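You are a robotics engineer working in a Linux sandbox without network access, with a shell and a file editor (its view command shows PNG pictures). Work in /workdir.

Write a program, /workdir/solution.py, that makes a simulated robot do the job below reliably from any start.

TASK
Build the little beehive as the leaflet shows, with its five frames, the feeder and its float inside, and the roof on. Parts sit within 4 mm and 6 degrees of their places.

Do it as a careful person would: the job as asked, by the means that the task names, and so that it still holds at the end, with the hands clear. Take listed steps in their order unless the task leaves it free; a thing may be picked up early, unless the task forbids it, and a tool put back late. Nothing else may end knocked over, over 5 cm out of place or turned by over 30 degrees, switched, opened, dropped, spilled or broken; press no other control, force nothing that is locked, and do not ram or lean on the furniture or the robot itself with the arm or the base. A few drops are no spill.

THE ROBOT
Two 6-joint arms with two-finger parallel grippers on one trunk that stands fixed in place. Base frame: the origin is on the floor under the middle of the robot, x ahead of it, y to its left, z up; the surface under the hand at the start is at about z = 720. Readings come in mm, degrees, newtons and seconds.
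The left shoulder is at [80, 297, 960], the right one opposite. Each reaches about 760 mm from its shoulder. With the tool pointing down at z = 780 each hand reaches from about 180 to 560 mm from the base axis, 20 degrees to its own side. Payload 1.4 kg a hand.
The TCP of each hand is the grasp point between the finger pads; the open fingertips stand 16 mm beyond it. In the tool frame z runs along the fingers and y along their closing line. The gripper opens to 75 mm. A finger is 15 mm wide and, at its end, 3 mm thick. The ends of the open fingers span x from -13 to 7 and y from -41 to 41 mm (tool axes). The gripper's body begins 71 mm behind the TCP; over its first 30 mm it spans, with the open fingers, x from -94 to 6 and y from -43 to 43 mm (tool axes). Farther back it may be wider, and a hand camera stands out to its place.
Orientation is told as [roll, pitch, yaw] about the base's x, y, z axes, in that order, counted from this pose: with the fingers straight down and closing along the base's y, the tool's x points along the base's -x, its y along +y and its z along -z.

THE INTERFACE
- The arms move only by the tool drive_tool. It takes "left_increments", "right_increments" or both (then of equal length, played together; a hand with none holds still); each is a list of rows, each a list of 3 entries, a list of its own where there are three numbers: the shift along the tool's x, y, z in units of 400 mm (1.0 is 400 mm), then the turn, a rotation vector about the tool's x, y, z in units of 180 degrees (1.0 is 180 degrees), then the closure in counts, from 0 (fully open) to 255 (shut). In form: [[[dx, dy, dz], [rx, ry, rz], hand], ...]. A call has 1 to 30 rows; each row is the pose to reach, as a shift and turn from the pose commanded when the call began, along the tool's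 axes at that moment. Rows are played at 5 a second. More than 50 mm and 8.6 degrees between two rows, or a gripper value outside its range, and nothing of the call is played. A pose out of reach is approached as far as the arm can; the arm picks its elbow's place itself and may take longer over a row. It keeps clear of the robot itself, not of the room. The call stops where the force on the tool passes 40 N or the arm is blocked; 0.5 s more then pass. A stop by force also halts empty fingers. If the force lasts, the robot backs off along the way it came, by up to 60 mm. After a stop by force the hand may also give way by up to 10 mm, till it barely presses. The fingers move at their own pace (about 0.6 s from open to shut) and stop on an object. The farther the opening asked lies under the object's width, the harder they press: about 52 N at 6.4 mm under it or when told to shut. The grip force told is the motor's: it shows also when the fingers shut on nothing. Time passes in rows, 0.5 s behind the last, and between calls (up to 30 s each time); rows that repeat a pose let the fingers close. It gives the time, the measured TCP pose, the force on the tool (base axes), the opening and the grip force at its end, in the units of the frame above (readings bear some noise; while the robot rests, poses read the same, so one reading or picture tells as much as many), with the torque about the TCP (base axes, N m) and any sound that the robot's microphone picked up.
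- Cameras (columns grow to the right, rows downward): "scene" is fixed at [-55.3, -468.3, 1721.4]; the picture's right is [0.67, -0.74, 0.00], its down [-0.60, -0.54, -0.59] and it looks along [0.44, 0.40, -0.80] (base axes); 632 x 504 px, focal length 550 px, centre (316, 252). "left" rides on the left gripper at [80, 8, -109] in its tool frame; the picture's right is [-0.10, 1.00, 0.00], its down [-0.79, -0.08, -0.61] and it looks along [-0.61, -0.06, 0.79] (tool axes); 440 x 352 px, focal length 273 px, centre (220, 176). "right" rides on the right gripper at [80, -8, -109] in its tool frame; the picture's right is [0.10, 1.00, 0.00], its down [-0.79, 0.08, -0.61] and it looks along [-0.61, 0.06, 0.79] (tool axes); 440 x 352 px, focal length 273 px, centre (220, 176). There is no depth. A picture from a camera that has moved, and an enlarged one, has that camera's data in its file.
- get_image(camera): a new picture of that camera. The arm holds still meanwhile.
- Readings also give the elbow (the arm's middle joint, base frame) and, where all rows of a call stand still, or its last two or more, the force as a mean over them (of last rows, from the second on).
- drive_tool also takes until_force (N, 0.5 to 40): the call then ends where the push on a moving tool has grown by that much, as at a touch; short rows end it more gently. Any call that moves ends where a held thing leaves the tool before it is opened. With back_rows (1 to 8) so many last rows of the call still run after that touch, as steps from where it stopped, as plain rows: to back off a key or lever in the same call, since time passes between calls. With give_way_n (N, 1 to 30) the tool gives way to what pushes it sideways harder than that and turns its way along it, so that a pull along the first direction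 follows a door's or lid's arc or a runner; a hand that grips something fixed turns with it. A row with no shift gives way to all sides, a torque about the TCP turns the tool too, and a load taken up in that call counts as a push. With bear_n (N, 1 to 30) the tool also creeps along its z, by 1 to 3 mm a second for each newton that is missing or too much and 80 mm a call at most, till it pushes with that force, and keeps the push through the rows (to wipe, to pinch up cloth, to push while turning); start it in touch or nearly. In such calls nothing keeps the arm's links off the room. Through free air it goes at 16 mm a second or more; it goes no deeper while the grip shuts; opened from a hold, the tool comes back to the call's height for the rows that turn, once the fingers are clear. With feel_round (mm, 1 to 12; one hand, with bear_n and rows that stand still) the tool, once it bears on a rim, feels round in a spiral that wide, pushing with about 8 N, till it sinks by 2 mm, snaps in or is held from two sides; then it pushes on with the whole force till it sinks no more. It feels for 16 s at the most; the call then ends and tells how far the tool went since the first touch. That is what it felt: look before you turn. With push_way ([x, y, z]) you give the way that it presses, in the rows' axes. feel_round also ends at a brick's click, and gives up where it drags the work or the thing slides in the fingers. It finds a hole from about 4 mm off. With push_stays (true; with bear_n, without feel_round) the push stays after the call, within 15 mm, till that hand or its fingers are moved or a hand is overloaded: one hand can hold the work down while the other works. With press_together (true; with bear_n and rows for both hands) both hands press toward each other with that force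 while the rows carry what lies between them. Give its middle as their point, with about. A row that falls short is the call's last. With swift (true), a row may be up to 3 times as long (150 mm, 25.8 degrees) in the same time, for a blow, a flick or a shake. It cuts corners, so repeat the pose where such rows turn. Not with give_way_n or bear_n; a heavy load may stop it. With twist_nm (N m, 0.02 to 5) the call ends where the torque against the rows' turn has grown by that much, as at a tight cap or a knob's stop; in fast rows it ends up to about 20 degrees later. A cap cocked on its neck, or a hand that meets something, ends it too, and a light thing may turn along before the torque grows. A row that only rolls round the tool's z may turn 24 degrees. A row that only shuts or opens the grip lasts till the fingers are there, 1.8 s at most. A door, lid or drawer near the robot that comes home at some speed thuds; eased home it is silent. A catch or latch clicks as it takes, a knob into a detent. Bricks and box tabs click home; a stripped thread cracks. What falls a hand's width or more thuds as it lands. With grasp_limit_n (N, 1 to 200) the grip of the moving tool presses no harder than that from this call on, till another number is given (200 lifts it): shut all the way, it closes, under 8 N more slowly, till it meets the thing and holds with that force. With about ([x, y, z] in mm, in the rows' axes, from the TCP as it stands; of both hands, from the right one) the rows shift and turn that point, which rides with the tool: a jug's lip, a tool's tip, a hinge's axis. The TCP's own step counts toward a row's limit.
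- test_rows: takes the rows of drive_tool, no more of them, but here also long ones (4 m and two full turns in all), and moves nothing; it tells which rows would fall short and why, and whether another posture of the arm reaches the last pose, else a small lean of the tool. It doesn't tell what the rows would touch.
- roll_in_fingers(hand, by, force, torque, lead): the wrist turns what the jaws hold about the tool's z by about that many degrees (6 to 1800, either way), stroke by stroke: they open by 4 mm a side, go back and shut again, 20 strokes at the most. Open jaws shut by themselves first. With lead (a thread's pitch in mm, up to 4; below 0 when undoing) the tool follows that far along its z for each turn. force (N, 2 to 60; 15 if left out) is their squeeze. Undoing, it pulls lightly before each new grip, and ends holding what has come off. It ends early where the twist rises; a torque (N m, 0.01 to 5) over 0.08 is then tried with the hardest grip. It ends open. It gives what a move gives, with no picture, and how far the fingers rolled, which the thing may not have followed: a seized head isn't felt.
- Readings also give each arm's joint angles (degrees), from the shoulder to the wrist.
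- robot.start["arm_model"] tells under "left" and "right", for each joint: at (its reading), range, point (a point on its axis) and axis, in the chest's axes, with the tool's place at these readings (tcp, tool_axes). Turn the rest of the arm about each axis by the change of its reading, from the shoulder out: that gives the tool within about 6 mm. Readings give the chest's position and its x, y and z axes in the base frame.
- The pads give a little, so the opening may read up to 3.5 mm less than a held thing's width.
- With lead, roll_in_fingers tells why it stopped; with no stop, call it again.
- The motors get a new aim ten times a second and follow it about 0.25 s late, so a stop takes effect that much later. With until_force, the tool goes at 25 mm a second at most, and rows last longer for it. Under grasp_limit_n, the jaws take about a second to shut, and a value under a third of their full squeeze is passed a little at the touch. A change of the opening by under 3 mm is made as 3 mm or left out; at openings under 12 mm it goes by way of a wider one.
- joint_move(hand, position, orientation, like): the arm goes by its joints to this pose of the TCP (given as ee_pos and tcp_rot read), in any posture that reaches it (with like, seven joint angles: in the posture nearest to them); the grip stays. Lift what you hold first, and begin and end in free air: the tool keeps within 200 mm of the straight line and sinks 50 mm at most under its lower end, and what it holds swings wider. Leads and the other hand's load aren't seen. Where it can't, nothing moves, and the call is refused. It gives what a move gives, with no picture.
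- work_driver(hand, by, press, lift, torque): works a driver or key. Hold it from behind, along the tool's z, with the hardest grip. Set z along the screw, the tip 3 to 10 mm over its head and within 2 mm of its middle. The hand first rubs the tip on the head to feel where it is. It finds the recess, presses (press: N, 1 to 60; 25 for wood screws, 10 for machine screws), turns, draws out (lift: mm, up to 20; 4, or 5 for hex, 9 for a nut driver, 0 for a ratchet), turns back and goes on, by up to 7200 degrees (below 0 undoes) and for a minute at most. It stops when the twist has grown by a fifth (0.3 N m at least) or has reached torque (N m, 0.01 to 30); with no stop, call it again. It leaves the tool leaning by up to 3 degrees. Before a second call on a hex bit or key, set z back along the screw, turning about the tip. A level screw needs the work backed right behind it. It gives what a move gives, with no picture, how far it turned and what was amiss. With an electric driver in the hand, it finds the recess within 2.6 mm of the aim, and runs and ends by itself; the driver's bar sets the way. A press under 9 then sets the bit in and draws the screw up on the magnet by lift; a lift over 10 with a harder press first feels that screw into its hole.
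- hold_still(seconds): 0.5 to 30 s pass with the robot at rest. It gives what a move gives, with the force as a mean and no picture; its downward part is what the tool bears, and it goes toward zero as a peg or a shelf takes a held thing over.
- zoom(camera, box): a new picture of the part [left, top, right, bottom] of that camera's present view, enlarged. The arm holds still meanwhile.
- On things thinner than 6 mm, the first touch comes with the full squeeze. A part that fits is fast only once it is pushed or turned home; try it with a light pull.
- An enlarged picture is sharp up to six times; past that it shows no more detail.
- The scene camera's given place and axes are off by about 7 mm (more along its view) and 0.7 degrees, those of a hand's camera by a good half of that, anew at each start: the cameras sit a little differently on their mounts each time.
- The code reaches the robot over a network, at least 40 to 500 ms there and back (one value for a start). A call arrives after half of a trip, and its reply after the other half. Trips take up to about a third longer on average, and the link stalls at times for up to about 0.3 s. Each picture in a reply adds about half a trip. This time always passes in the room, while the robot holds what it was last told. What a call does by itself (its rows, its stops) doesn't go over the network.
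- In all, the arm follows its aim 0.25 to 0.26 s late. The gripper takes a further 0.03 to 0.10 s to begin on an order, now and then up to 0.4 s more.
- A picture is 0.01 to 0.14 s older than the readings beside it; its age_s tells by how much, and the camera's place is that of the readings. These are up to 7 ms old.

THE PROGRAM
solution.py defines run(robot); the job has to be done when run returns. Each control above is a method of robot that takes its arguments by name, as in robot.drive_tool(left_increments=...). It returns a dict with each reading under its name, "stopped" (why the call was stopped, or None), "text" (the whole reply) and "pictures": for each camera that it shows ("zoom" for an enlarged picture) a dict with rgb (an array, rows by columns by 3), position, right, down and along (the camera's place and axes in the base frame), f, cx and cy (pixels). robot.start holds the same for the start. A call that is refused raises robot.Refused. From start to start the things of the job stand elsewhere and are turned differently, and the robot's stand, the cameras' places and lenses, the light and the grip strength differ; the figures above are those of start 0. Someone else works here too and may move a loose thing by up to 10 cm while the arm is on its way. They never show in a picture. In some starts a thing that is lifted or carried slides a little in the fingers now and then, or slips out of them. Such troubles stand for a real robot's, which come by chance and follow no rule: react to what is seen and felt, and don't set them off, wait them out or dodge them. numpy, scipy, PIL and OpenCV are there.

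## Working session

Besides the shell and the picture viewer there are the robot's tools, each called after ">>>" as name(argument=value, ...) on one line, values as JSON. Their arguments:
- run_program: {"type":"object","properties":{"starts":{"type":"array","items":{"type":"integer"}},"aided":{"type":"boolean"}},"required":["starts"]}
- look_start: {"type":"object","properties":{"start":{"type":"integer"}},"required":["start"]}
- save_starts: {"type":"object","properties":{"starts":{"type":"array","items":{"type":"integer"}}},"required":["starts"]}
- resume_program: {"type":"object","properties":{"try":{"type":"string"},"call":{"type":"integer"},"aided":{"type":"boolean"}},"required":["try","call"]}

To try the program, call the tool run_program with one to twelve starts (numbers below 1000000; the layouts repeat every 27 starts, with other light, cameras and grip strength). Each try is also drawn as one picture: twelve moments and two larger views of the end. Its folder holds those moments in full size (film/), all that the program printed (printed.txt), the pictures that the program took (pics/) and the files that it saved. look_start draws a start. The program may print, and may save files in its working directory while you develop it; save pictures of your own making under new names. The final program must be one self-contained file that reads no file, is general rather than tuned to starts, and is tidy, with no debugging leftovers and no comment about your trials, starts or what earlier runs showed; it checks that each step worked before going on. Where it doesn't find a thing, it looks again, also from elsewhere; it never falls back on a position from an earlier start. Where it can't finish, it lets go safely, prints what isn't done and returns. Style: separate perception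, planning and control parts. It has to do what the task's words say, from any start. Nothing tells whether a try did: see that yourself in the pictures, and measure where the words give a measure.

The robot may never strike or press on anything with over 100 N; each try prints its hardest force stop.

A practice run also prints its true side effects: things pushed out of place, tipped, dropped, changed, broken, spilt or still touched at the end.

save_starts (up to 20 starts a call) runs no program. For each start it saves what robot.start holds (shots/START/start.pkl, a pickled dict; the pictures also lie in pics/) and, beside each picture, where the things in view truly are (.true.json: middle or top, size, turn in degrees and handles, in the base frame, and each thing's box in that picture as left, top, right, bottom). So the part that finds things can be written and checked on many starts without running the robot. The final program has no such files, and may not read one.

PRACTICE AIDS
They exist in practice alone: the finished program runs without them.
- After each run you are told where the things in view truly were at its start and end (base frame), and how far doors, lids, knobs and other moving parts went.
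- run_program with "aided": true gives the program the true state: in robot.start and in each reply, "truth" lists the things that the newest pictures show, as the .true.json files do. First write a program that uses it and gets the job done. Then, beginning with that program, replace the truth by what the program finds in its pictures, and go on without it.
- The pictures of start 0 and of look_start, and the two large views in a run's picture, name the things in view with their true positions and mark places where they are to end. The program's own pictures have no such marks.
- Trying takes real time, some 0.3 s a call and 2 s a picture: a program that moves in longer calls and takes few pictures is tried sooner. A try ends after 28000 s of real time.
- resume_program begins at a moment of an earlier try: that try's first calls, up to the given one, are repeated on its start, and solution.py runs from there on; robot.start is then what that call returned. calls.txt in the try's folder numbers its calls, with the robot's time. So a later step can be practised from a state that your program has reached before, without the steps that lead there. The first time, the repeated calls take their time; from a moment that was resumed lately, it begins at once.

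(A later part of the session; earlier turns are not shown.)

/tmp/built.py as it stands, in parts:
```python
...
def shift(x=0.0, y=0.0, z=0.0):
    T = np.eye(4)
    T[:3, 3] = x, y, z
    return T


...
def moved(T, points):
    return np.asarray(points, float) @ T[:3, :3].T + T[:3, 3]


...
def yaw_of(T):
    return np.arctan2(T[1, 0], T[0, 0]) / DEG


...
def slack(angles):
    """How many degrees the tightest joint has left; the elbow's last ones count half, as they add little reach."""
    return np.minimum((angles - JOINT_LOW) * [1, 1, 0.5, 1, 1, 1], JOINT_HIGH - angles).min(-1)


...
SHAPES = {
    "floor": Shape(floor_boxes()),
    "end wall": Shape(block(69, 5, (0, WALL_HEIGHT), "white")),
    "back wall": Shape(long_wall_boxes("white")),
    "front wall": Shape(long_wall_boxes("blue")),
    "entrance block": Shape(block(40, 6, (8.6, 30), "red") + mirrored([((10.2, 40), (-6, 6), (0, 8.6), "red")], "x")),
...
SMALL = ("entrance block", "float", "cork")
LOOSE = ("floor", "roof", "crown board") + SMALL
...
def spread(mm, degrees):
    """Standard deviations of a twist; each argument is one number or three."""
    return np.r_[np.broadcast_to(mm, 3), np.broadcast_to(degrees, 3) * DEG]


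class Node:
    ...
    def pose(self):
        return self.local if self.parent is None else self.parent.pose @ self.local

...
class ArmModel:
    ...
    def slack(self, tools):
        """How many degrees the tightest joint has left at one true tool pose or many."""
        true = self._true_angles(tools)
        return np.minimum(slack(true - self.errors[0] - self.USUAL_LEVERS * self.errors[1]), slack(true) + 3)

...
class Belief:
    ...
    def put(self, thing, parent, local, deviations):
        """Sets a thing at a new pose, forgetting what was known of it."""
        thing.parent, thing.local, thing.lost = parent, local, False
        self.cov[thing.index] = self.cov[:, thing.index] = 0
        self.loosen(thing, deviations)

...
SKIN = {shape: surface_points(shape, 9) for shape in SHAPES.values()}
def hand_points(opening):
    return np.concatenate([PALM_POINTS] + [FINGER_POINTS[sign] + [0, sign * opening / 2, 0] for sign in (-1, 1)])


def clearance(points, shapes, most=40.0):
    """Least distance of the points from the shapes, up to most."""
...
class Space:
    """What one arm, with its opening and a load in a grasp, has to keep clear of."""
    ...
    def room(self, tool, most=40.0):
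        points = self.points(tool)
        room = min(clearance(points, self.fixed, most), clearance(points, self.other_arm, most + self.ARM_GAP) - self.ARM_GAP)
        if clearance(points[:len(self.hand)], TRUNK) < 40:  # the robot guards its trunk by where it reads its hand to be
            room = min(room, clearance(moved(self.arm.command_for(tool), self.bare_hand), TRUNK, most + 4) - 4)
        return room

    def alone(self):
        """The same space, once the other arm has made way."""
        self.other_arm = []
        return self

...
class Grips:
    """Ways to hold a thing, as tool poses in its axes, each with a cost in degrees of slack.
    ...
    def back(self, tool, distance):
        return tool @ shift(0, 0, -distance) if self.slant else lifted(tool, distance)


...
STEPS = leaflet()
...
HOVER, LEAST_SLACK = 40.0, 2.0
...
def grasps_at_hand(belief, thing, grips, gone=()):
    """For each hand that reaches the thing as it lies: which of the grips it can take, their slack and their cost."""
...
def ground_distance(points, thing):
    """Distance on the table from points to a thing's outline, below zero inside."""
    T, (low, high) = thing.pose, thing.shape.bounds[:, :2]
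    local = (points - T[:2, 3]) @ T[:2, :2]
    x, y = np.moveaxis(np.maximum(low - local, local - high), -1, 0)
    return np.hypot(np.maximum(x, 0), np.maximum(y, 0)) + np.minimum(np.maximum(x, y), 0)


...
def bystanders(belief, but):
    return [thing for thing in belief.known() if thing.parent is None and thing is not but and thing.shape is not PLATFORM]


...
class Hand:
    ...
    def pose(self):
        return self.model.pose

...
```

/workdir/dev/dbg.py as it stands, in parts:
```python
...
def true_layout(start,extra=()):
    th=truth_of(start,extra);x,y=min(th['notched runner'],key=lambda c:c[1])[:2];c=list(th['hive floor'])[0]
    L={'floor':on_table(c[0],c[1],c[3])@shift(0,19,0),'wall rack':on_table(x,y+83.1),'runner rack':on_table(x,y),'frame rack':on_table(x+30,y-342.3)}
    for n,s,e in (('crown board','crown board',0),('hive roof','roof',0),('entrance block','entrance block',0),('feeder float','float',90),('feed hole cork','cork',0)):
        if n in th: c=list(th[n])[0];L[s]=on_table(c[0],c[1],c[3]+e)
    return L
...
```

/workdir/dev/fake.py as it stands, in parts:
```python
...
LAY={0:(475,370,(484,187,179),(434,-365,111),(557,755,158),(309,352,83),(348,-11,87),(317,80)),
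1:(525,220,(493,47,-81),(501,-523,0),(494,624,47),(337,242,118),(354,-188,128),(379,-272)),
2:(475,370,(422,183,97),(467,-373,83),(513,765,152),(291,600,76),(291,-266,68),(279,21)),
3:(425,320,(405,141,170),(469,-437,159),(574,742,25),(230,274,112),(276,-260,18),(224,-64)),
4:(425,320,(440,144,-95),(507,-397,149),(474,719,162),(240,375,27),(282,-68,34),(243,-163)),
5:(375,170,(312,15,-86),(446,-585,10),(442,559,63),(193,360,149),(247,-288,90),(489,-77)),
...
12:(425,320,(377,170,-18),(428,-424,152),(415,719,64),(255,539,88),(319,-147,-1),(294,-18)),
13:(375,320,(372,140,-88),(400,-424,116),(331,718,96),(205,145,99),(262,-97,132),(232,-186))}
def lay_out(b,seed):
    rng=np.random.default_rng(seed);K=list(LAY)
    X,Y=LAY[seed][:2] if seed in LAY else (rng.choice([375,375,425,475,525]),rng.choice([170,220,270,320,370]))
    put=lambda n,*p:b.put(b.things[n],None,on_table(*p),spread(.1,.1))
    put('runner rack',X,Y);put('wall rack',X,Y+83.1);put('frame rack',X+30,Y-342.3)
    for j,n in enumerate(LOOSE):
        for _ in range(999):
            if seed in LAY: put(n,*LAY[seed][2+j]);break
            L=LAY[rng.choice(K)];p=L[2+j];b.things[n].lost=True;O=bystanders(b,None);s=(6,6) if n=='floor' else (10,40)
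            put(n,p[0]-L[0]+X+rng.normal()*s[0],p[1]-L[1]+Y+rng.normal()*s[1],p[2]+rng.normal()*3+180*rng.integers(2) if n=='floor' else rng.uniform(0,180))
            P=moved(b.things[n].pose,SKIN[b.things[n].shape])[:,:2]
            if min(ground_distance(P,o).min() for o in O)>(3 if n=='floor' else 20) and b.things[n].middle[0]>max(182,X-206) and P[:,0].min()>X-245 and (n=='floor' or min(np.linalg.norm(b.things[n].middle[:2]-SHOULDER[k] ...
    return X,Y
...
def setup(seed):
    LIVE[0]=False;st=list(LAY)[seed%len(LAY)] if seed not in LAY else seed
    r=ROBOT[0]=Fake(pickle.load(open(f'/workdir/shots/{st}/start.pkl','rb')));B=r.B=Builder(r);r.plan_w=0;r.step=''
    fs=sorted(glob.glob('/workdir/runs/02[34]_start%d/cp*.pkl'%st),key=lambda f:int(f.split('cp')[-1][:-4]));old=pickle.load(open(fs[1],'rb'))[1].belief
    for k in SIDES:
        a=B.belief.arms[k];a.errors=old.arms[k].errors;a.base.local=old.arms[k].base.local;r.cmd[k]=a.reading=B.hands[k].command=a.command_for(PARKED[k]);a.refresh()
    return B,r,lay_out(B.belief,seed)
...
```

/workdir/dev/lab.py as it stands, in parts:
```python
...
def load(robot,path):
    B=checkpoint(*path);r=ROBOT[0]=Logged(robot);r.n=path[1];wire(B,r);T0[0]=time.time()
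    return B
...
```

```bash
cd /workdir; cat src/m9_hand.py; cat src/ma_scout.py; cat dev/lab.py; cat dev/sol_main.py; cat dev/par.sh
```

```text
from m8_site import *

# ======================================================================================
# Control 1: one arm
# ======================================================================================


class Trouble(Exception):
    """A step didn't go as planned."""


class NoWay(Trouble):
    """An arm can't get where it should."""


class Blocked(NoWay):
    """The robot has kept one arm from coming nearer to the other."""


class Lost(Trouble):
    """A thing doesn't show, wherever it is looked for."""


class Dropped(Trouble):
    """A part has slipped out of the fingers."""


class Hand:
    """Moves one arm by true poses of its tool and keeps the belief up with it."""

    FAST, SLOW, CREEP = (45.0, 8.0), (14.0, 3.0), (3.0, 0.8)
    FELL_SHORT = "it fell short"

    def __init__(self, robot, belief, side):
        self.robot, self.belief, self.side, self.model = robot, belief, side, belief.arms[side]
        self.command = self.model.reading
        self.closure, self.load, self.hold = 0, None, 0.0
        self.last_miss, self.force = np.zeros(6), np.zeros(3)

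    @property
    def pose(self):
        return self.model.pose

    @property
    def opening(self):
        return self.model.opening

    @property
    def has_dropped(self):
        return self.load is not None and self.opening < max(self.hold - 3, self.hold / 2)

    def space(self):
        return Space(self.belief, self.side, self.opening, self.load, self.load and inv(self.load.local))

    def _play(self, commands, slow, jolt, **options):
        """Plays commanded poses; returns why the robot stopped, if it did."""
        for first in range(0, len(commands), 30):
            chunk = commands[first:first + 30]
            twists = [twist_of(inv(self.command) @ T) for T in chunk]
            rows = [[(t[:3] / 400).tolist(), (t[3:] / np.pi).tolist(), self.closure] for t in twists]
            try:
                reply = self.robot.drive_tool(**{self.side + "_increments": rows}, **options)
            except self.robot.Refused as refusal:
                raise Trouble(f"a move was refused: {refusal}") from refusal
            reading, self.force = tool_reading(reply, self.side), np.array(reply[self.side + "_force"])
            stopped = reply["stopped"]
            halted = bool(stopped) or "out of reach" in reply["text"]  # the robot then counts rows from where the arm is
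            passed = [reading] if stopped else chunk[:-1] + [reading]
            self.belief.arm_moved(self.side, passed, reply[self.side + "_grip_width"], slow and not stopped, jolt)
            self.command = reading if halted else chunk[-1]
            if self.has_dropped:
                raise Dropped(f"the {self.load.name} has slipped out of the fingers")
            if "meet the other arm" in reply["text"]:
                raise Blocked(f"the other arm is in the {self.side} hand's way")
            if stopped or ("bear_n" not in options and gap(reading, chunk[-1])[0] > 25):
                return stopped or self.FELL_SHORT
        return None

    def _commands(self, legs):
        commands, last = [self.command], self.pose
        for goal, pace in legs:
            for T in between(last, goal, 25, 5):
                commands += between(commands[-1], self.model.command_for(T), *pace)
            last = goal
        return commands[1:]

    def move(self, *legs, jolt=0.0, **options):
        """Goes straight to each of these poses in turn; a leg is a pose and a pace."""
        return self._play(self._commands(legs), True, jolt, **options)

    def lower(self, tool):
        """Comes down to a pose from above, ending at a touch if the way is long; tells whether it got there."""
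        guard = {"until_force": 12} if self.pose[2, 3] - tool[2, 3] > 14 else {}
        stopped = self.move((lifted(tool, 7), self.SLOW), (tool, self.CREEP), **guard)
        return not stopped and self.pose[2, 3] - tool[2, 3] < 10

    def learn(self, share):
        """After a move in free air: counts later rows from nearer to where the arm came to rest, the more so where it sticks."""
        miss = twist_of(inv(self.command) @ self.model.reading)
        stuck = miss * self.last_miss > 0.6 * self.last_miss ** 2
        self.command, self.last_miss = self.command @ step(np.where(stuck, max(share, 0.7), share) * miss), miss

    def grip(self, opening, *legs):
        """Opens or shuts the fingers, and then goes on at once along these legs."""
        before, self.closure = self.closure, int(round(255 * (1 - np.clip(opening, 0, 75) / 75)))
        if legs:
            self._play([self.command] * 2 + self._commands(legs), True, 0.1)
        elif self.closure != before:
            self._play([self.command] * 3, True, 0.05)

    def bear(self, force, feel=None):
        """Creeps straight down till it pushes with this force; with feel (mm) it seeks an opening that far around."""
        options, before = {} if feel is None else {"feel_round": feel}, self.model.reading[:3, 3]
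        way = self.command[:3, :3].T @ (self.model.command_for(lifted(self.pose, -30))[:3, 3] - before)
        command = self.command.copy()
        if not self._play([self.command] * (1 if feel else 5), True, 0.1, bear_n=force, push_way=(way / np.linalg.norm(way)).tolist(), **options):
            command[:3, 3] = self.model.reading[:3, 3] - [0, 0, force / 2]
            self.command = command

    def rise(self, height):
        """Goes straight up, as far as the arm reaches."""
        self.move((highest(self.model, self.pose, self.pose[2, 3] + height), self.SLOW), jolt=0.1)

    def drag(self, tools):
        """Leads what the fingers hold over the bench through these poses, aiming ahead by as much as friction holds it back.

        Tells whether it got through; either way the arm ends without strain.
        """
        lead, jammed = np.zeros(3), False  # x, y and yaw
        for goal in tools:
            for _ in range(3):
                aim = shift(*goal[:3, 3] + [*lead[:2], 0]) @ turn("z", lead[2]) @ shift(*-goal[:3, 3]) @ goal
                stopped = self.move((aim, (8, 2.5)), jolt=0.05)
                miss = np.r_[(goal - self.pose)[:2, 3], yaw_of(goal @ inv(self.pose))]
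                lead += 0.75 * miss
                if np.hypot(*miss[:2]) < 3 and abs(miss[2]) < 1.5:
                    break
                jammed = stopped or np.hypot(*self.force[:2]) > 13 or abs(lead[2]) > 14
                if jammed:
                    break
            if jammed:
                break
        self.move((self.pose, self.SLOW))
        return not jammed

    def travel(self, goal):
        for _ in range(2):
            way = self.space().route(self.pose, goal, persistent=True)
            if way is None:
                raise NoWay(f"no clear way for the {self.side} hand")
            rows, last = [], self.command
            commands = [self.model.command_for(T) for T in way]
            for command, following in zip(commands, commands[1:] + [None]):
                if following is None or (np.array(gap(last, following)) > self.FAST).any():
                    rows += between(last, command, *self.FAST)
                    last = command
            stopped = self._play(rows, False, 0.0)
            if not stopped:
                return self.learn(0.4)
            if stopped != self.FELL_SHORT or np.hypot(*self.force[:2]) > 13:
                break
            self.learn(1.0)
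        raise Trouble(f"the {self.side} hand didn't get where it was sent: {stopped}")
from m9_hand import *

# ======================================================================================
# Control 2: moving the cameras, to find things and to learn the arms' errors
# ======================================================================================


def other_side(side):
    return SIDES[side == "left"]


def bearing_from(side, target):
    return np.arctan2(*(target - SHOULDER[side])[1::-1]) / DEG


class Scout:
    # Spots (x, y) of the bench that the left hand searches; the right hand takes their mirror images.
    LOOKOUTS = ((420, 350), (430, 680), (400, 60), (240, 400), (240, 80), (520, 200))

    def __init__(self, belief, eyes, hands):
        self.belief, self.eyes, self.hands = belief, eyes, hands
        self.elbow_room = Space.ARM_GAP + 17

    def park(self, side):
        if self.hands[side].load is None and gap(self.hands[side].pose, PARKED[side])[0] > 30:
            self.hands[side].travel(PARKED[side])

    def _go_to_first(self, side, tools, keep_off=()):
        """Takes a hand to the first of these poses that is well clear, also of some more shapes; tells whether there was one."""
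        hand = self.hands[side]
        space, tries = hand.space(), 0
        for tool in tools:
            points = space.points(tool)
            clear = clearance(points, space.fixed, 30) >= 30 and clearance(points, keep_off, self.elbow_room) >= self.elbow_room
            if tries < 12 and clear and space.room(tool) > 17:
                if tool is hand.pose:
                    return True
                tries += 1
                if space.route(hand.pose, tool):
                    with contextlib.suppress(Blocked):
                        hand.travel(tool)
                        return True
        return False

    def turn_to(self, side, target, distance, elevation, bearing=None):
        """Points a hand's camera at a place; tells whether it could."""
        return self._go_to_first(side, viewpoints(self.belief, side, target, distance, elevation, bearing)[:150])

    def search(self, camera, wanted, around=None):
        """Takes a picture, corrects the belief by it, and searches it for those of the wanted things that are lost."""
        picture = self.eyes.take(camera, around)
        self.eyes.explain([picture])
        for thing in wanted:
            if thing.lost:
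                self.eyes.find(picture, thing)

    def confirm(self, thing, side=None, elevation=60, aside=0):
        """Looks at a thing from near by; a loose thing that doesn't show there is lost again."""
        side = side or SIDES[int(thing.middle[1] < 0)]
        distance = 300 if thing.name in SMALL else 380
        if self.turn_to(side, thing.middle, distance, elevation - 15 * thing.fallen, bearing_from(side, thing.middle) + aside):
            picture = self.eyes.take(side)
            if self.belief.family(thing) == [self.belief.things["floor"]]:
                self.eyes.settle_front(picture, thing)
            if self.eyes.explain([picture], [thing]).denies(self.belief.family(thing)):
                self.belief.lose(thing)
                self.eyes.find(picture, thing)
            if thing.fallen and not thing.lost:  # only an enlarged picture tells which way up it lies
                picture = self.eyes.take(side, surrounds(thing, 25))
                self.belief.lose(thing)
                thing.fallen = not self.eyes.find(picture, thing)

    def locate(self, wanted):
        """Searches for lost things: with the fixed camera, then with the hands' cameras from ever other places."""
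        unsure = [thing for thing in wanted if thing.lost]
        free = [side for side in SIDES if self.hands[side].load is None]
        for side in free:
            self.park(side)
        views = [("scene", None, 0)] + [(side, np.array([x, y * (1 if side == "left" else -1), TABLE + 20.0]), aside)
                                        for aside in (0, 60, -60) for x, y in self.LOOKOUTS for side in free]
        for camera, spot, aside in views:
            if spot is None or self.turn_to(camera, spot, 400, 62, bearing_from(camera, spot) + aside):
                self.search(camera, unsure)
            for thing in list(unsure):
                if not thing.lost:
                    self.confirm(thing, None if len(free) == 2 else free[0])
                    if not thing.lost:
                        unsure.remove(thing)
            if not unsure:
                return
        raise Lost("can't find: " + ", ".join(thing.name for thing in unsure))

    def survey(self):
        """Finds everything, then looks from more sides till both arms' errors are well known."""
        things = self.belief.things
        for stage in STAGES:
            self.locate([things[name] for name in stage])
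        for side, rack in (("left", "wall rack"), ("right", "frame rack")):
            self.park(other_side(side))
            for name, elevation, aside in (("floor", 70, 60), (rack, 50, -50), ("floor", 45, -30)):
                self.confirm(things[name], side, elevation, aside)
        self.park("right")
        self.eyes.measure_platform()

    def watch(self, side, stage, keep_off):
        """Sets a hand where its camera best sees a part go in, out of the way of these shapes; else parks it."""
        hand = self.hands[side]
        hand.grip(75)
        tools = viewpoints(self.belief, side, stage.middle, 400, 35)
        for corner in HAND_CORNERS[::3]:
            places = (tools @ np.r_[corner, 1])[:, :3]
            apart = [shape.distance(moved(inv(T), places)) for shape, T in keep_off + hand.space().other_arm]
            tools = tools[np.min(apart, axis=0) > self.elbow_room]
        tools = list(tools[::max(1, len(tools) // 160)])
        ratings = [stage.vagueness((tool @ hand.model.mount)[:3, 3]) for tool in tools]
        uv, depth = self.eyes.picture_from(side, self.eyes.lenses[side]).project(stage.middle)
        if 300 < depth < 560 and np.abs(uv - (220, 100)).max() < 65:
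            tools, ratings = tools + [hand.pose], ratings + [0.8 * stage.vagueness(hand.model.camera.pose[:3, 3])]
        if self._go_to_first(side, [tools[k] for k in np.argsort(ratings)], keep_off):
            log("watch", side, "%.2f best %.2f scene %.2f" % (stage.vagueness(hand.model.camera.pose[:3, 3]), min(ratings), stage.vagueness(self.belief.cameras["scene"].pose[:3, 3])))
            return True
        self.park(side)
        return False
"harness for experiments: logs calls, saves overlays, checkpoints, records belief operations for offline replay"
from dbg import *
import builtins,time,os,traceback,io
def log(*a):
    with open('log.txt' if LIVE[0] else '/dev/stdout','a') as o: print(ROBOT[0].n,*[' '.join('%.1f'%v for v in x) if isinstance(x,np.ndarray) else x for x in a],file=o)
builtins.log=log;builtins.tw=tw
from mc_build import *
import mc_build,mb_handle,sys
sys.modules['mb_build']=mc_build
mc_build.print=mb_handle.print=lambda *a:(log('PRINT',*a),LIVE[0] and builtins.print(ROBOT[0].n,*a))
READS=('head pan','joints allow','_mean force','stops so far','joints al','_ee_pos','_tcp_rot','_force:','_ft_torque','_grip_width','_joint','_elbow','time:','chest','truth')
class Logged:
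    def __init__(s,robot): s.r=robot;s.n=0;s.start=robot.start;s.Refused=robot.Refused;s.truth=[];s.pics=0
    def __getattr__(s,k):
        f=getattr(s.r,k)
        def g(**a):
            s.n+=1;s.last=r=f(**a)
            if k=='drive_tool':
                s.truth=[];side='left' if 'left_increments' in a else 'right';extra=[l for l in r['text'].split('\n') if not any(w in l[:26] for w in READS) and l!=r['stopped']]
                with open('looks.txt','a') as o: print(s.n,'drive',side,len(a[side+'_increments']),r[side+'_ee_pos'],r[side+'_force'],r[side+'_grip_width'],r['stopped'] or '',extra,file=o)
                if r['stopped'] or extra: log('!!',(r['stopped'] or '')[:110],extra)
            else: s.truth+=r.get('truth') or []
            return r
        return g
ROBOT=[None];DEPTH=[0];LIVE=[True]
class Names(pickle.Pickler):
    def persistent_id(s,o):
        if isinstance(o,Node): return ('node',o.name)
        if isinstance(o,ArmModel): return ('arm',o.name)
        if isinstance(o,Shape): return ('shape',next(k for k in SHAPES if SHAPES[k] is o))
        if isinstance(o,Picture): return ('pic',o.camera.name,cv2.imencode('.png',np.ascontiguousarray(o.rgb),[cv2.IMWRITE_PNG_COMPRESSION,1])[1].tobytes(),o.focal,tuple(o.centre),tuple(o.table_colour))
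TRUE={'floor':'hive floor','end wall':'hive end wall','back wall':'hive back wall','front wall':'hive front wall','runner':'notched runner','frame':'comb frame','feeder':'syrup feeder','float':'feeder float','cork':'feed hole cork','roof':'hive roof'}
def true_error(belief,thing,truth):
    "estimated minus true place of the thing's middle in the hive, in the thing's axes"
    F=[u for u in truth if u['name']=='hive floor'];c=[np.array(u['centre']) for u in truth if u['name']==TRUE.get(KIND[thing.name],thing.name)]
    if not F or not c: return None
    fl=belief.things['floor'];T=on_table(*F[0]['centre'][:2],F[0]['yaw'])@shift(0,19.1,0);L=inv(fl.pose)@thing.pose
    e=min((moved(L,thing.shape.middle)-moved(inv(T),p) for p in c),key=np.linalg.norm)
    return e@L[:3,:3] if np.linalg.norm(e)<25 else None
LASTF=[]
def true_place(B,s,truth):
    "true offset of a part from its place, in the hive's axes"
    F=[u for u in truth if u['name']=='hive floor'];c=[u for u in truth if u['name']==TRUE.get(KIND[s.name],s.name)]
    F=F or LASTF;LASTF[:]=F[:1]
    if not F or not c: return None
    T=on_table(*F[0]['centre'][:2],F[0]['yaw'])@shift(0,19.1,0);m=moved(s.place,(0,0,14) if s.name=='crown board' else SHAPES[KIND[s.name]].middle)
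    u=min(c,key=lambda u:np.linalg.norm(moved(inv(T),u['centre'])-m))
    return np.r_[moved(inv(T),u['centre'])-m,(u['yaw']-F[0]['yaw']+45)%90-45,u['tilt']]
def pictures_seen(eyes,sight):
    n=ROBOT[0].n;os.makedirs('ov',exist_ok=True)
    f=sight
    for k,P in enumerate(f.pictures):
        m=n-len(f.pictures)+1+k
        cv2.imwrite(f'ov/{m:04d}.jpg',overlay(f,P,1.5 if P.size[0]<500 else 1.0444)[...,::-1],[cv2.IMWRITE_JPEG_QUALITY,90])
        with open('looks.txt','a') as o: print(m,P.camera.name,round(P.focal),' '.join(f'{t.name}:{q/c:.2f}/{c:.0f}' for t,q,c in zip(f.things,f.found[k],f.count[k]) if c>5),file=o)
def recorded(cls,name):
    f=getattr(cls,name)
    def g(self,*a,**k):
        top=LIVE[0] and ROBOT[0] and not DEPTH[0]
        if top:
            with open('ops.bin','ab') as o: Names(o).dump((ROBOT[0].n,cls.__name__,name,a,k,ROBOT[0].truth if name in('explain','choose') else None))
        DEPTH[0]+=1
        try: r=f(self,*a,**k)
        finally: DEPTH[0]-=1
        if top and name=='explain' and OVERLAYS[0]: pictures_seen(self,r)
        if top and name=='choose' and OVERLAYS[0]: s=self.belief.snapshot();pictures_seen(self,Fit(self.belief,a[0]));self.belief.restore(s)
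        return r
    setattr(cls,name,g)
OVERLAYS=[True]
for n in 'put lose loosen loosen_alike attach observe arm_moved reframe'.split(): recorded(Belief,n)
for n in 'explain find loosen settle_front choose measure_platform'.split(): recorded(Eyes,n)
def blame(b,sp,tool,full=False):
    pts=sp.points(tool);name=lambda f:next((t.name for t in b.things.values() if t.shape is f[0] and np.allclose(t.pose,f[1])),{id(POSTS):'posts',id(BACKDROP):'backdrop',id(TABLE_TOP[0]):'table'}.get(id(f[0]),'arm'))
    r,f=min(((clearance(pts,[f],30),f) for f in sp.fixed+sp.other_arm),key=lambda x:x[0]);k=f[0].distance(moved(inv(f[1]),pts)).argmin()
    return name(f)+('/hand' if k<len(sp.bare_hand) else '/load' if k<len(sp.hand) else '/link')+(' %.1f at %s'%(r,moved(inv(tool),pts[k]).round()) if full else '')
def start_no(): return int(os.getcwd().split('start')[-1].split('_')[0])
def wire(B,r):
    for o in (B.eyes,*B.hands.values()): o.robot=r
def save(B,name):
    r=ROBOT[0];wire(B,None);pickle.dump((r.n,B),open(f'cp{r.n}.pkl','wb'));wire(B,r);log('==',name,'t=%.0f'%(time.time()-T0[0]))
def folder(run):
    "run: 23 or '23.4' (run.start)"
    a=str(run).split('.');return sorted(glob.glob('/workdir/runs/%03d_start%s'%(int(a[0]),a[1] if a[1:] else '*')))[0]
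def checkpoint(run,call):
    n,B=pickle.load(open(folder(run)+'/cp%d.pkl'%call,'rb'))
    for t in B.belief.things.values():
        t.fallen=getattr(t,'fallen',False);same=[s for n,s in SHAPES.items() if t.name in SMALL and n.startswith(t.name) and np.allclose(s.bounds,t.shape.bounds,atol=.7) and np.allclose(s.points.mean(0),t.shape.points.mean(0),atol=1.5)]
        t.shape=PLATFORM if t.name=='platform' else same[0] if same else SHAPES[KIND.get(t.name,t.name)]
    for t in B.belief.nodes: t.fallen=getattr(t,'fallen',False)
    for h in B.hands.values(): h.force=np.zeros(3)
    return B
def load(robot,path):
    B=checkpoint(*path);r=ROBOT[0]=Logged(robot);r.n=path[1];wire(B,r);T0[0]=time.time()
    return B
T0=[time.time()]
def begin(robot,resume=None):
    if resume: return load(robot,resume)
    B=Builder(Logged(robot));ROBOT[0]=B.eyes.robot;save(B,'start');B.scout.survey()
    L=true_layout(start_no())
    log('survey',' '.join('%s %.0f/%.0f;'%(n,gap(L[n],B.belief.things[n].pose)[0],(yaw_of(inv(L[n])@B.belief.things[n].pose)+(90 if n!='floor' else 180))%(180 if n!='floor' else 360)-(90 if n!='floor' else 180)) for n in L))
    return B
def main(robot,resume=None,until=None,first=None):
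    B=begin(robot,resume)
    if first: first(B)
    for k,s in enumerate(ORDER):
        again=s in ORDER[:k]
        if resume and s.name in B.placed and not again: continue
        if not again: save(B,s.name)
        if s.name==until: break
        try: B.do(s)
        except Exception as e:
            log(traceback.format_exc());print(ROBOT[0].n,'FAILED',s.name,repr(e));save(B,'failed')
            for c in ('scene','left','right'): B.eyes.explain([B.eyes.take(c)])
            return
        if not again: log('TRUE',s.name,true_place(B,s,ROBOT[0].truth))
    B.leave()
    print('done')
    return B
import sys; sys.path.insert(0,'/workdir/dev')
from lab import *
def run(robot): main(robot)
export OMP_NUM_THREADS=1 OPENBLAS_NUM_THREADS=1
timeout 550 python3 $1 "list($2)[::2]" > /tmp/a.txt 2>&1 &
timeout 550 python3 $1 "list($2)[1::2]" > /tmp/b.txt 2>&1; wait; cat /tmp/a.txt /tmp/b.txt
```

View /workdir/shots/18/pics/000_scene.png

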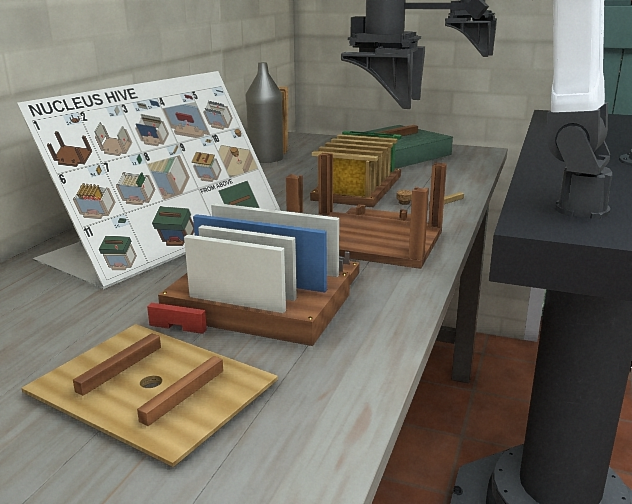

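```bash
cd /workdir/dev; cat > t46.py <<'E'
from fake import *
import fake
for st in range(26):
    try: L=true_layout(st)
    except Exception as e: print(st,e);continue
    b=Belief(pickle.load(open(f'/workdir/shots/{st}/start.pkl','rb')))
    for n,T in L.items(): b.put(b.things[n],None,T,spread(.1,.1))
    out=[]
    for n in SMALL:
        if n in L:
            P=moved(L[n],SKIN[SHAPES[n]])[:,:2];d,o=min((ground_distance(P,o).min(),o.name) for o in bystanders(b,b.things[n]))
            out.append('%s %.0f %s'%(n[:5],d,o))
    print(st,L['runner rack'][:2,3],{n[:5]:tuple(int(round(v)) for v in (*L[n][:2,3],yaw_of(L[n]))) for n in LOOSE if n in L},out)
E
OMP_NUM_THREADS=1 python3 t46.py; sed -n 1,20p dbg.py
```

```text
0 [475. 370.] {'floor': (484, 187, 179), 'crown': (557, 755, 158), 'entra': (309, 352, -97), 'float': (348, -11, 87), 'cork': (317, 80, 24)} ['entra 51 runner rack', 'float 33 cork', 'cork 34 float']
1 [525. 220.] {'floor': (494, 46, -81), 'crown': (493, 624, -132), 'entra': (338, 241, 118), 'float': (355, -189, -51)} ['entra 59 runner rack', 'float 83 floor']
2 [475. 370.] {'floor': (422, 183, 97), 'crown': (513, 765, 152), 'entra': (291, 600, 76), 'float': (291, -266, -112)} ['entra 64 wall rack', 'float 125 frame rack']
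3 [425. 320.] {'floor': (406, 142, 170), 'crown': (573, 744, -155), 'entra': (230, 275, 112), 'float': (278, -261, -162)} ['entra 53 floor', 'float 61 frame rack']
4 [425. 320.] {'floor': (439, 144, -95), 'crown': (478, 719, 161), 'entra': (241, 377, -153), 'float': (279, -66, -147)} ['entra 33 wall rack', 'float 63 frame rack']
5 [375. 170.] {'floor': (312, 15, -86), 'crown': (442, 559, -117), 'entra': (193, 360, -31), 'cork': (489, -77, -171)} ['entra 32 wall rack', 'cork 61 frame rack']
6 [375. 370.] {'floor': (392, 181, -91), 'crown': (370, 747, 31), 'entra': (187, 105, 57), 'float': (211, -1, 119)} ['entra 32 float', 'float 32 entrance block']
7 [475. 170.] {'floor': (464, -29, 178), 'crown': (500, 566, -52), 'entra': (296, 374, 107), 'float': (285, 4, 83)} ['entra 49 wall rack', 'float 53 floor']
8 [375. 220.] {'floor': (419, 46, -100), 'roof': (261, -518, 100), 'crown': (373, 632, 35), 'float': (215, -296, -29)} ['float 65 roof']
9 [475. 320.] {'floor': (496, 157, 105), 'roof': (551, -419, 47), 'crown': (415, 715, 37), 'entra': (321, 479, -152)} ['entra 3 wall rack']
10 [525. 220.] {'floor': (539, 45, -83), 'crown': (456, 598, 8), 'entra': (321, 324, 87), 'float': (335, -220, 65)} ['entra 83 wall rack', 'float 115 floor']
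11 [475. 270.] {'floor': (470, 98, -95), 'crown': (458, 654, 38), 'entra': (276, 157, 50), 'float': (378, -124, -79)} ['entra 45 floor', 'float 43 frame rack']
12 [425. 320.] {'floor': (377, 170, -18), 'crown': (415, 719, 64), 'entra': (255, 539, 88), 'float': (319, -147, -1)} ['entra 51 wall rack', 'float 19 frame rack']
13 [375. 320.] {'floor': (372, 140, -88), 'crown': (331, 718, 96), 'entra': (205, 145, 99), 'float': (262, -97, -48)} ['entra 31 floor', 'float 37 frame rack']
14 [425. 270.] {'floor': (460, 71, -179), 'crown': (426, 672, -127), 'entra': (241, 257, -162), 'float': (255, -231, -42)} ['entra 40 runner rack', 'float 91 frame rack']
15 [425. 270.] {'floor': (310, 122, -93), 'crown': (362, 660, 105), 'entra': (245, 452, -68), 'float': (327, -195, -100)} ['entra 46 wall rack', 'float 45 frame rack']
16 [425. 220.] {'floor': (408, 41, -95), 'crown': (437, 613, 0), 'entra': (250, 227, -117), 'float': (256, -247, 87)} ['entra 47 runner rack', 'float 121 frame rack']
17 [425. 170.] {'floor': (453, 8, -90), 'crown': (290, 530, 96), 'entra': (245, 167, 132), 'float': (214, -72, -73)} ['entra 48 runner rack', 'float 94 floor']
18 [475. 320.] {'floor': (398, 175, 0), 'crown': (502, 695, 168), 'entra': (550, 560, 4), 'float': (301, -84, 58)} ['entra 7 wall rack', 'float 90 floor']
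19 [425. 320.] {'floor': (282, 175, 81), 'crown': (323, 701, -102), 'entra': (249, 469, 24), 'float': (249, -238, 84)} ['entra 24 wall rack', 'float 126 frame rack']
20 [525. 220.] {'floor': (508, 67, -92), 'crown': (595, 600, -19), 'entra': (336, 161, 100), 'float': (415, -91, -21)} ['entra 36 floor', 'float 24 floor']
21 [425. 220.] {'floor': (478, 40, -97), 'crown': (356, 620, 133), 'entra': (269, 358, 31), 'float': (275, -277, -154)} ['entra 6 wall rack', 'float 65 frame rack']
22 [525. 220.] {'floor': (561, 48, -88), 'crown': (551, 608, 108), 'entra': (354, 468, 53), 'float': (413, -210, 26)} ['entra 55 wall rack', 'float 27 frame rack']
23 [425. 370.] {'floor': (421, 203, 80), 'crown': (528, 809, 179), 'entra': (242, 541, -71), 'float': (307, -134, 32)} ['entra 51 wall rack', 'float 35 frame rack']
24 [425. 220.] {'floor': (411, 51, 86), 'crown': (517, 613, 166), 'float': (249, -6, 89), 'cork': (274, -149, 21)} ['float 62 floor', 'cork 80 float']
25 [525. 220.] {'floor': (484, 39, -83), 'crown': (606, 637, -159), 'entra': (353, 253, -68), 'float': (441, -376, -28)} ['entra 47 runner rack', 'float 45 frame rack']
"development helpers: overlays, truth"
import sys,pickle,glob,json
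sys.path.insert(0,'/workdir/src');sys.path.insert(0,'/workdir/dev')
from m4_track import *
from sheet import sheet
np.set_printoptions(precision=2,suppress=True,linewidth=170)
def tw(T): t=twist_of(T);return np.r_[t[:3],t[3:]/DEG]
def overlay(fit,P,sc=2):
    im=cv2.resize(np.ascontiguousarray(P.rgb),None,fx=sc,fy=sc,interpolation=cv2.INTER_CUBIC)
    if not fit.things: return im
    e=Edges(P,fit.things,[(t.shape,t.pose) for t in fit.things]+fit.others)
    if len(e.uv):
        _,m=e.match(np.zeros(len(e.uv)),1.15*np.hypot(.72,View.SHAPE_ERROR*P.focal/e.depth))
        for (u,v),g in zip(e.uv*sc-.5,m): cv2.circle(im,(int(u*16),int(v*16)),14,(0,255,255) if g>.5 else (255,0,255),-1,cv2.LINE_AA,4)
    return im
def truth_of(start,extra=()):
    th={}
    for t in [t for f in glob.glob(f'/workdir/shots/*/pics/*.true.json') if int(f.split('/')[3])%27==start%27 for t in json.load(open(f))['things']]+list(extra): th.setdefault(t['name'],set()).add((*t['centre'],t['yaw']))
    return th
def true_layout(start,extra=()):
```

```bash
cd /workdir/dev; python3 - <<'E'
import re
s=open('fake.py').read()
s=s.replace("13:(375,320,(372,140,-88),(400,-424,116),(331,718,96),(205,145,99),(262,-97,132),(232,-186))}",
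"13:(375,320,(372,140,-88),(400,-424,116),(331,718,96),(205,145,99),(262,-97,132),(232,-186))}\nMORE={18:(475,320,(398,175,0),(505,-421,60),(502,695,168),(550,560,4),(301,-84,58),(330,-20))}")
s=s.replace("    rng=np.random.default_rng(seed);K=list(LAY)\n","    if seed==1018: LAY[18]=MORE[18];r=lay_out(b,18);del LAY[18];return r\n    rng=np.random.default_rng(seed);K=list(LAY)\n")
open('fake.py','w').write(s)
E
cat > t47.py <<'E'
from fake import *
B,r,XY=setup(1018);b=B.belief
for s in STEPS[:4]: b.put(b.things[s.name],B.floor,s.place,spread(.1,.1))
t=b.things['entrance block']
for op in (38,28,24,22,20,18):
  for z in (16,20,22):
    g=Grips(12, op, [shift(0, 0, z)], (0, -15,15,-28, 28), leans=range(-30, 31, 15), rolls=(0, -6,6,-12, 12, -24, 24), turns=(0,), slant=True)
    P=list(itertools.product((0,-15,15,-28,28),(0,180),range(-30,31,15),(0,-6,6,-12,12,-24,24)))
    for side,free,sl,c in grasps_at_hand(b,t,g):
        sp=Space(b,side,op,ignore=[t]).alone()
        print(op,z,side,len(free),[(P[k],round(s),round(sp.room(t.pose@g.open[k],9),1)) for k,s in list(zip(free,sl))[:5]])
E
OMP_NUM_THREADS=1 python3 t47.py; grep -n "ROUGH_GRIPS" ../src/*.py
```

```text
22 22 left 1 [((28, 0, 30, -12), 7, np.float64(1.4))]
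20 16 left 1 [((28, 0, 30, -12), 7, np.float64(1.8))]
20 20 left 1 [((28, 0, 30, -12), 7, np.float64(2.0))]
20 22 left 3 [((15, 0, 30, -12), 12, np.float64(1.4)), ((28, 0, 30, -12), 7, np.float64(2.4)), ((0, 0, 30, -24), 6, np.float64(1.7))]
18 20 left 1 [((28, 0, 30, -6), 12, np.float64(1.4))]
18 22 left 4 [((0, 0, 30, -12), 16, np.float64(1.4)), ((28, 0, 30, -6), 12, np.float64(1.5)), ((15, 0, 30, -12), 12, np.float64(2.4)), ((28, 0, 30, -12), 7, np.float64(3.3))]
../src/m7_steps.py:97:ROUGH_GRIPS = {
../src/m8_site.py:119:        if thing.name in SMALL or (thing.name in ROUGH_GRIPS and direct.max() < 3):
../src/m8_site.py:120:            rough = ROUGH_GRIPS[thing.name]
../src/m8_site.py:130:        at_hand = thing in self.small and not shunned[0] and any(grasps_at_hand(belief, thing, ROUGH_GRIPS[thing.name]))
../src/mc_build.py:199:        thing, grips = self.things[step.name], ROUGH_GRIPS[step.name]
../src/mc_build.py:245:                if steps[0].name in ROUGH_GRIPS and not self.is_easy(steps[0], slack):
```

```bash
cd /workdir/dev; cat > t47.py <<'E'
from fake import *
B,r,XY=setup(1018);b=B.belief
for s in STEPS[:4]: b.put(b.things[s.name],B.floor,s.place,spread(.1,.1))
t=b.things['entrance block'];arm=b.arms['left']
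for op in (24,22,20):
  for z in (22,):
    O,Y,L,R=(-28,-14,0,14,28),(0,180),(0,10,20,30,40),(-24,-18,-12,-6,0,6,12,18,24)
    g=Grips(12, op, [shift(0, 0, z)], O, leans=L, rolls=R, slant=True,shallow=True)
    P=list(itertools.product(O,Y,L,R));tools=t.pose@g.open
    sl=np.minimum(arm.slack(tools),arm.slack(g.back(tools,HOVER)));sp=Space(b,'left',op,ignore=[t]).alone();sp2=Space(b,'left',op).alone()
    rows=[(round(float(min(sp.room(g.back(tools[k],d),9) for d in(0,20,40))),1),round(float(clearance(moved(tools[k],hand_points(op)),[(t.shape,t.pose)],9)),1),round(sl[k]),P[k]) for k in range(len(P)) if sl[k]>2]
    print(op,z,len(rows));
    for x in sorted(rows,key=lambda x:-min(x[0],x[1]))[:14]: print('  ',x)
E
OMP_NUM_THREADS=1 python3 t47.py; grep -h "reach entrance" ../runs/05[01]_start*/log.txt | head -60
```

```text
24 22 126
   (1.5, 3.3, 14, (28, 0, 40, -24))
   (1.0, 4.1, 17, (28, 0, 40, -18))
   (0.6, 4.4, 7, (14, 0, 30, -18))
   (0.6, 5.1, 7, (28, 0, 30, -12))
   (0.5, 3.3, 17, (14, 0, 40, -24))
   (0.2, 4.9, 20, (28, 0, 40, -12))
   (0.0, 4.1, 20, (14, 0, 40, -18))
   (-0.2, 3.6, 6, (0, 0, 30, -24))
   (-0.2, 5.5, 12, (28, 0, 30, -6))
   (-0.3, 5.1, 12, (14, 0, 30, -12))
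   (-0.4, 4.4, 11, (0, 0, 30, -18))
   (-0.5, 3.3, 20, (0, 0, 40, -24))
   (-0.8, 4.1, 23, (0, 0, 40, -18))
   (-0.8, 4.9, 23, (14, 0, 40, -12))
22 22 126
   (2.4, 2.3, 14, (28, 0, 40, -24))
   (2.0, 3.2, 17, (28, 0, 40, -18))
   (1.6, 4.1, 7, (28, 0, 30, -12))
   (1.5, 3.5, 7, (14, 0, 30, -18))
   (1.4, 2.3, 17, (14, 0, 40, -24))
   (1.1, 3.9, 20, (28, 0, 40, -12))
   (1.0, 3.2, 20, (14, 0, 40, -18))
   (0.8, 2.7, 6, (0, 0, 30, -24))
   (0.6, 4.1, 12, (14, 0, 30, -12))
   (0.5, 3.5, 11, (0, 0, 30, -18))
   (0.4, 2.3, 20, (0, 0, 40, -24))
   (0.4, 4.5, 12, (28, 0, 30, -6))
   (0.2, 3.9, 23, (14, 0, 40, -12))
   (0.0, 3.2, 23, (0, 0, 40, -18))
20 22 126
   (2.6, 3.1, 7, (28, 0, 30, -12))
   (2.5, 2.5, 7, (14, 0, 30, -18))
   (2.9, 2.2, 17, (28, 0, 40, -18))
   (1.9, 2.2, 20, (14, 0, 40, -18))
   (1.9, 2.9, 20, (28, 0, 40, -12))
   (1.7, 1.8, 6, (0, 0, 30, -24))
   (1.6, 3.1, 12, (14, 0, 30, -12))
   (1.5, 2.5, 11, (0, 0, 30, -18))
   (2.3, 1.4, 17, (14, 0, 40, -24))
   (3.3, 1.4, 14, (28, 0, 40, -24))
   (1.3, 1.4, 20, (0, 0, 40, -24))
   (1.2, 3.5, 12, (28, 0, 30, -6))
   (1.0, 2.2, 23, (0, 0, 40, -18))
   (1.0, 2.9, 23, (14, 0, 40, -12))
76 reach entrance block -1.3 0.1 -0.4 -0.1 -0.1 0.2
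279 reach entrance block 0.8 0.8 -0.1 0.1 -0.1 -0.0
309 reach entrance block -0.7 1.6 -0.3 0.0 -0.3 0.4
311 reach entrance block -1.5 0.6 0.2 -0.1 -0.2 0.1
327 reach entrance block -0.4 -0.4 -0.5 -0.0 -0.1 0.2
295 reach entrance block -0.4 0.1 -0.5 0.2 -0.0 -0.1
306 reach entrance block -0.9 -0.4 -0.5 0.3 0.2 -0.4
299 reach entrance block 0.5 0.5 -0.2 -0.1 0.1 -0.3
294 reach entrance block -0.9 -0.0 0.1 0.0 0.1 0.1
295 reach entrance block 0.3 -0.2 -0.5 -0.1 0.0 0.1
313 reach entrance block 0.7 -0.4 1.4 -0.1 -0.1 0.3
334 reach entrance block 1.0 -0.7 -1.4 0.0 0.2 -0.0
336 reach entrance block 1.0 -0.5 -0.2 -0.0 0.3 -0.0
334 reach entrance block 0.1 -0.0 -0.9 -0.1 0.1 -0.1
300 reach entrance block -0.2 0.1 -0.9 0.0 0.0 0.1
307 reach entrance block 0.1 -0.2 0.6 -0.2 -0.0 0.0
222 reach entrance block -1.2 -0.1 -0.9 0.2 0.0 0.1
281 reach entrance block 0.9 -0.2 0.1 0.2 0.2 -0.2
55 reach entrance block -0.1 -0.7 0.8 -0.1 0.1 0.0
258 reach entrance block -0.9 1.3 -1.0 0.1 0.0 -0.1
260 reach entrance block -0.9 0.6 -0.1 0.0 0.0 -0.2
280 reach entrance block -0.9 1.9 -0.5 -0.1 -0.1 0.1
282 reach entrance block -0.1 0.4 -0.3 -0.2 -0.1 0.1
298 reach entrance block -0.2 -0.3 -0.9 0.2 0.0 -0.1
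317 reach entrance block 0.4 0.1 1.1 -0.1 0.3 -0.1
285 reach entrance block 0.5 -0.3 -0.3 0.3 -0.0 0.3
245 reach entrance block 0.1 0.1 0.3 -0.1 0.3 -0.0
263 reach entrance block -0.5 -0.4 -1.1 0.1 0.2 0.4
296 reach entrance block -0.1 0.2 -0.5 -0.0 0.1 -0.1
70 reach entrance block -0.8 -0.2 -0.0 -0.1 0.1 0.4
257 reach entrance block -0.8 -0.2 1.1 0.2 0.0 -0.1
315 reach entrance block 2.1 0.9 -0.4 0.1 -0.0 -0.0
317 reach entrance block 0.3 -0.2 0.1 0.1 -0.0 -0.2
345 reach entrance block -1.4 1.4 -1.3 0.1 0.0 -0.0
347 reach entrance block -1.0 -0.0 -0.2 0.0 0.0 -0.0
363 reach entrance block -0.4 -0.7 -1.6 0.2 0.2 0.0
365 reach entrance block -0.1 1.1 0.6 0.2 0.2 -0.0
```

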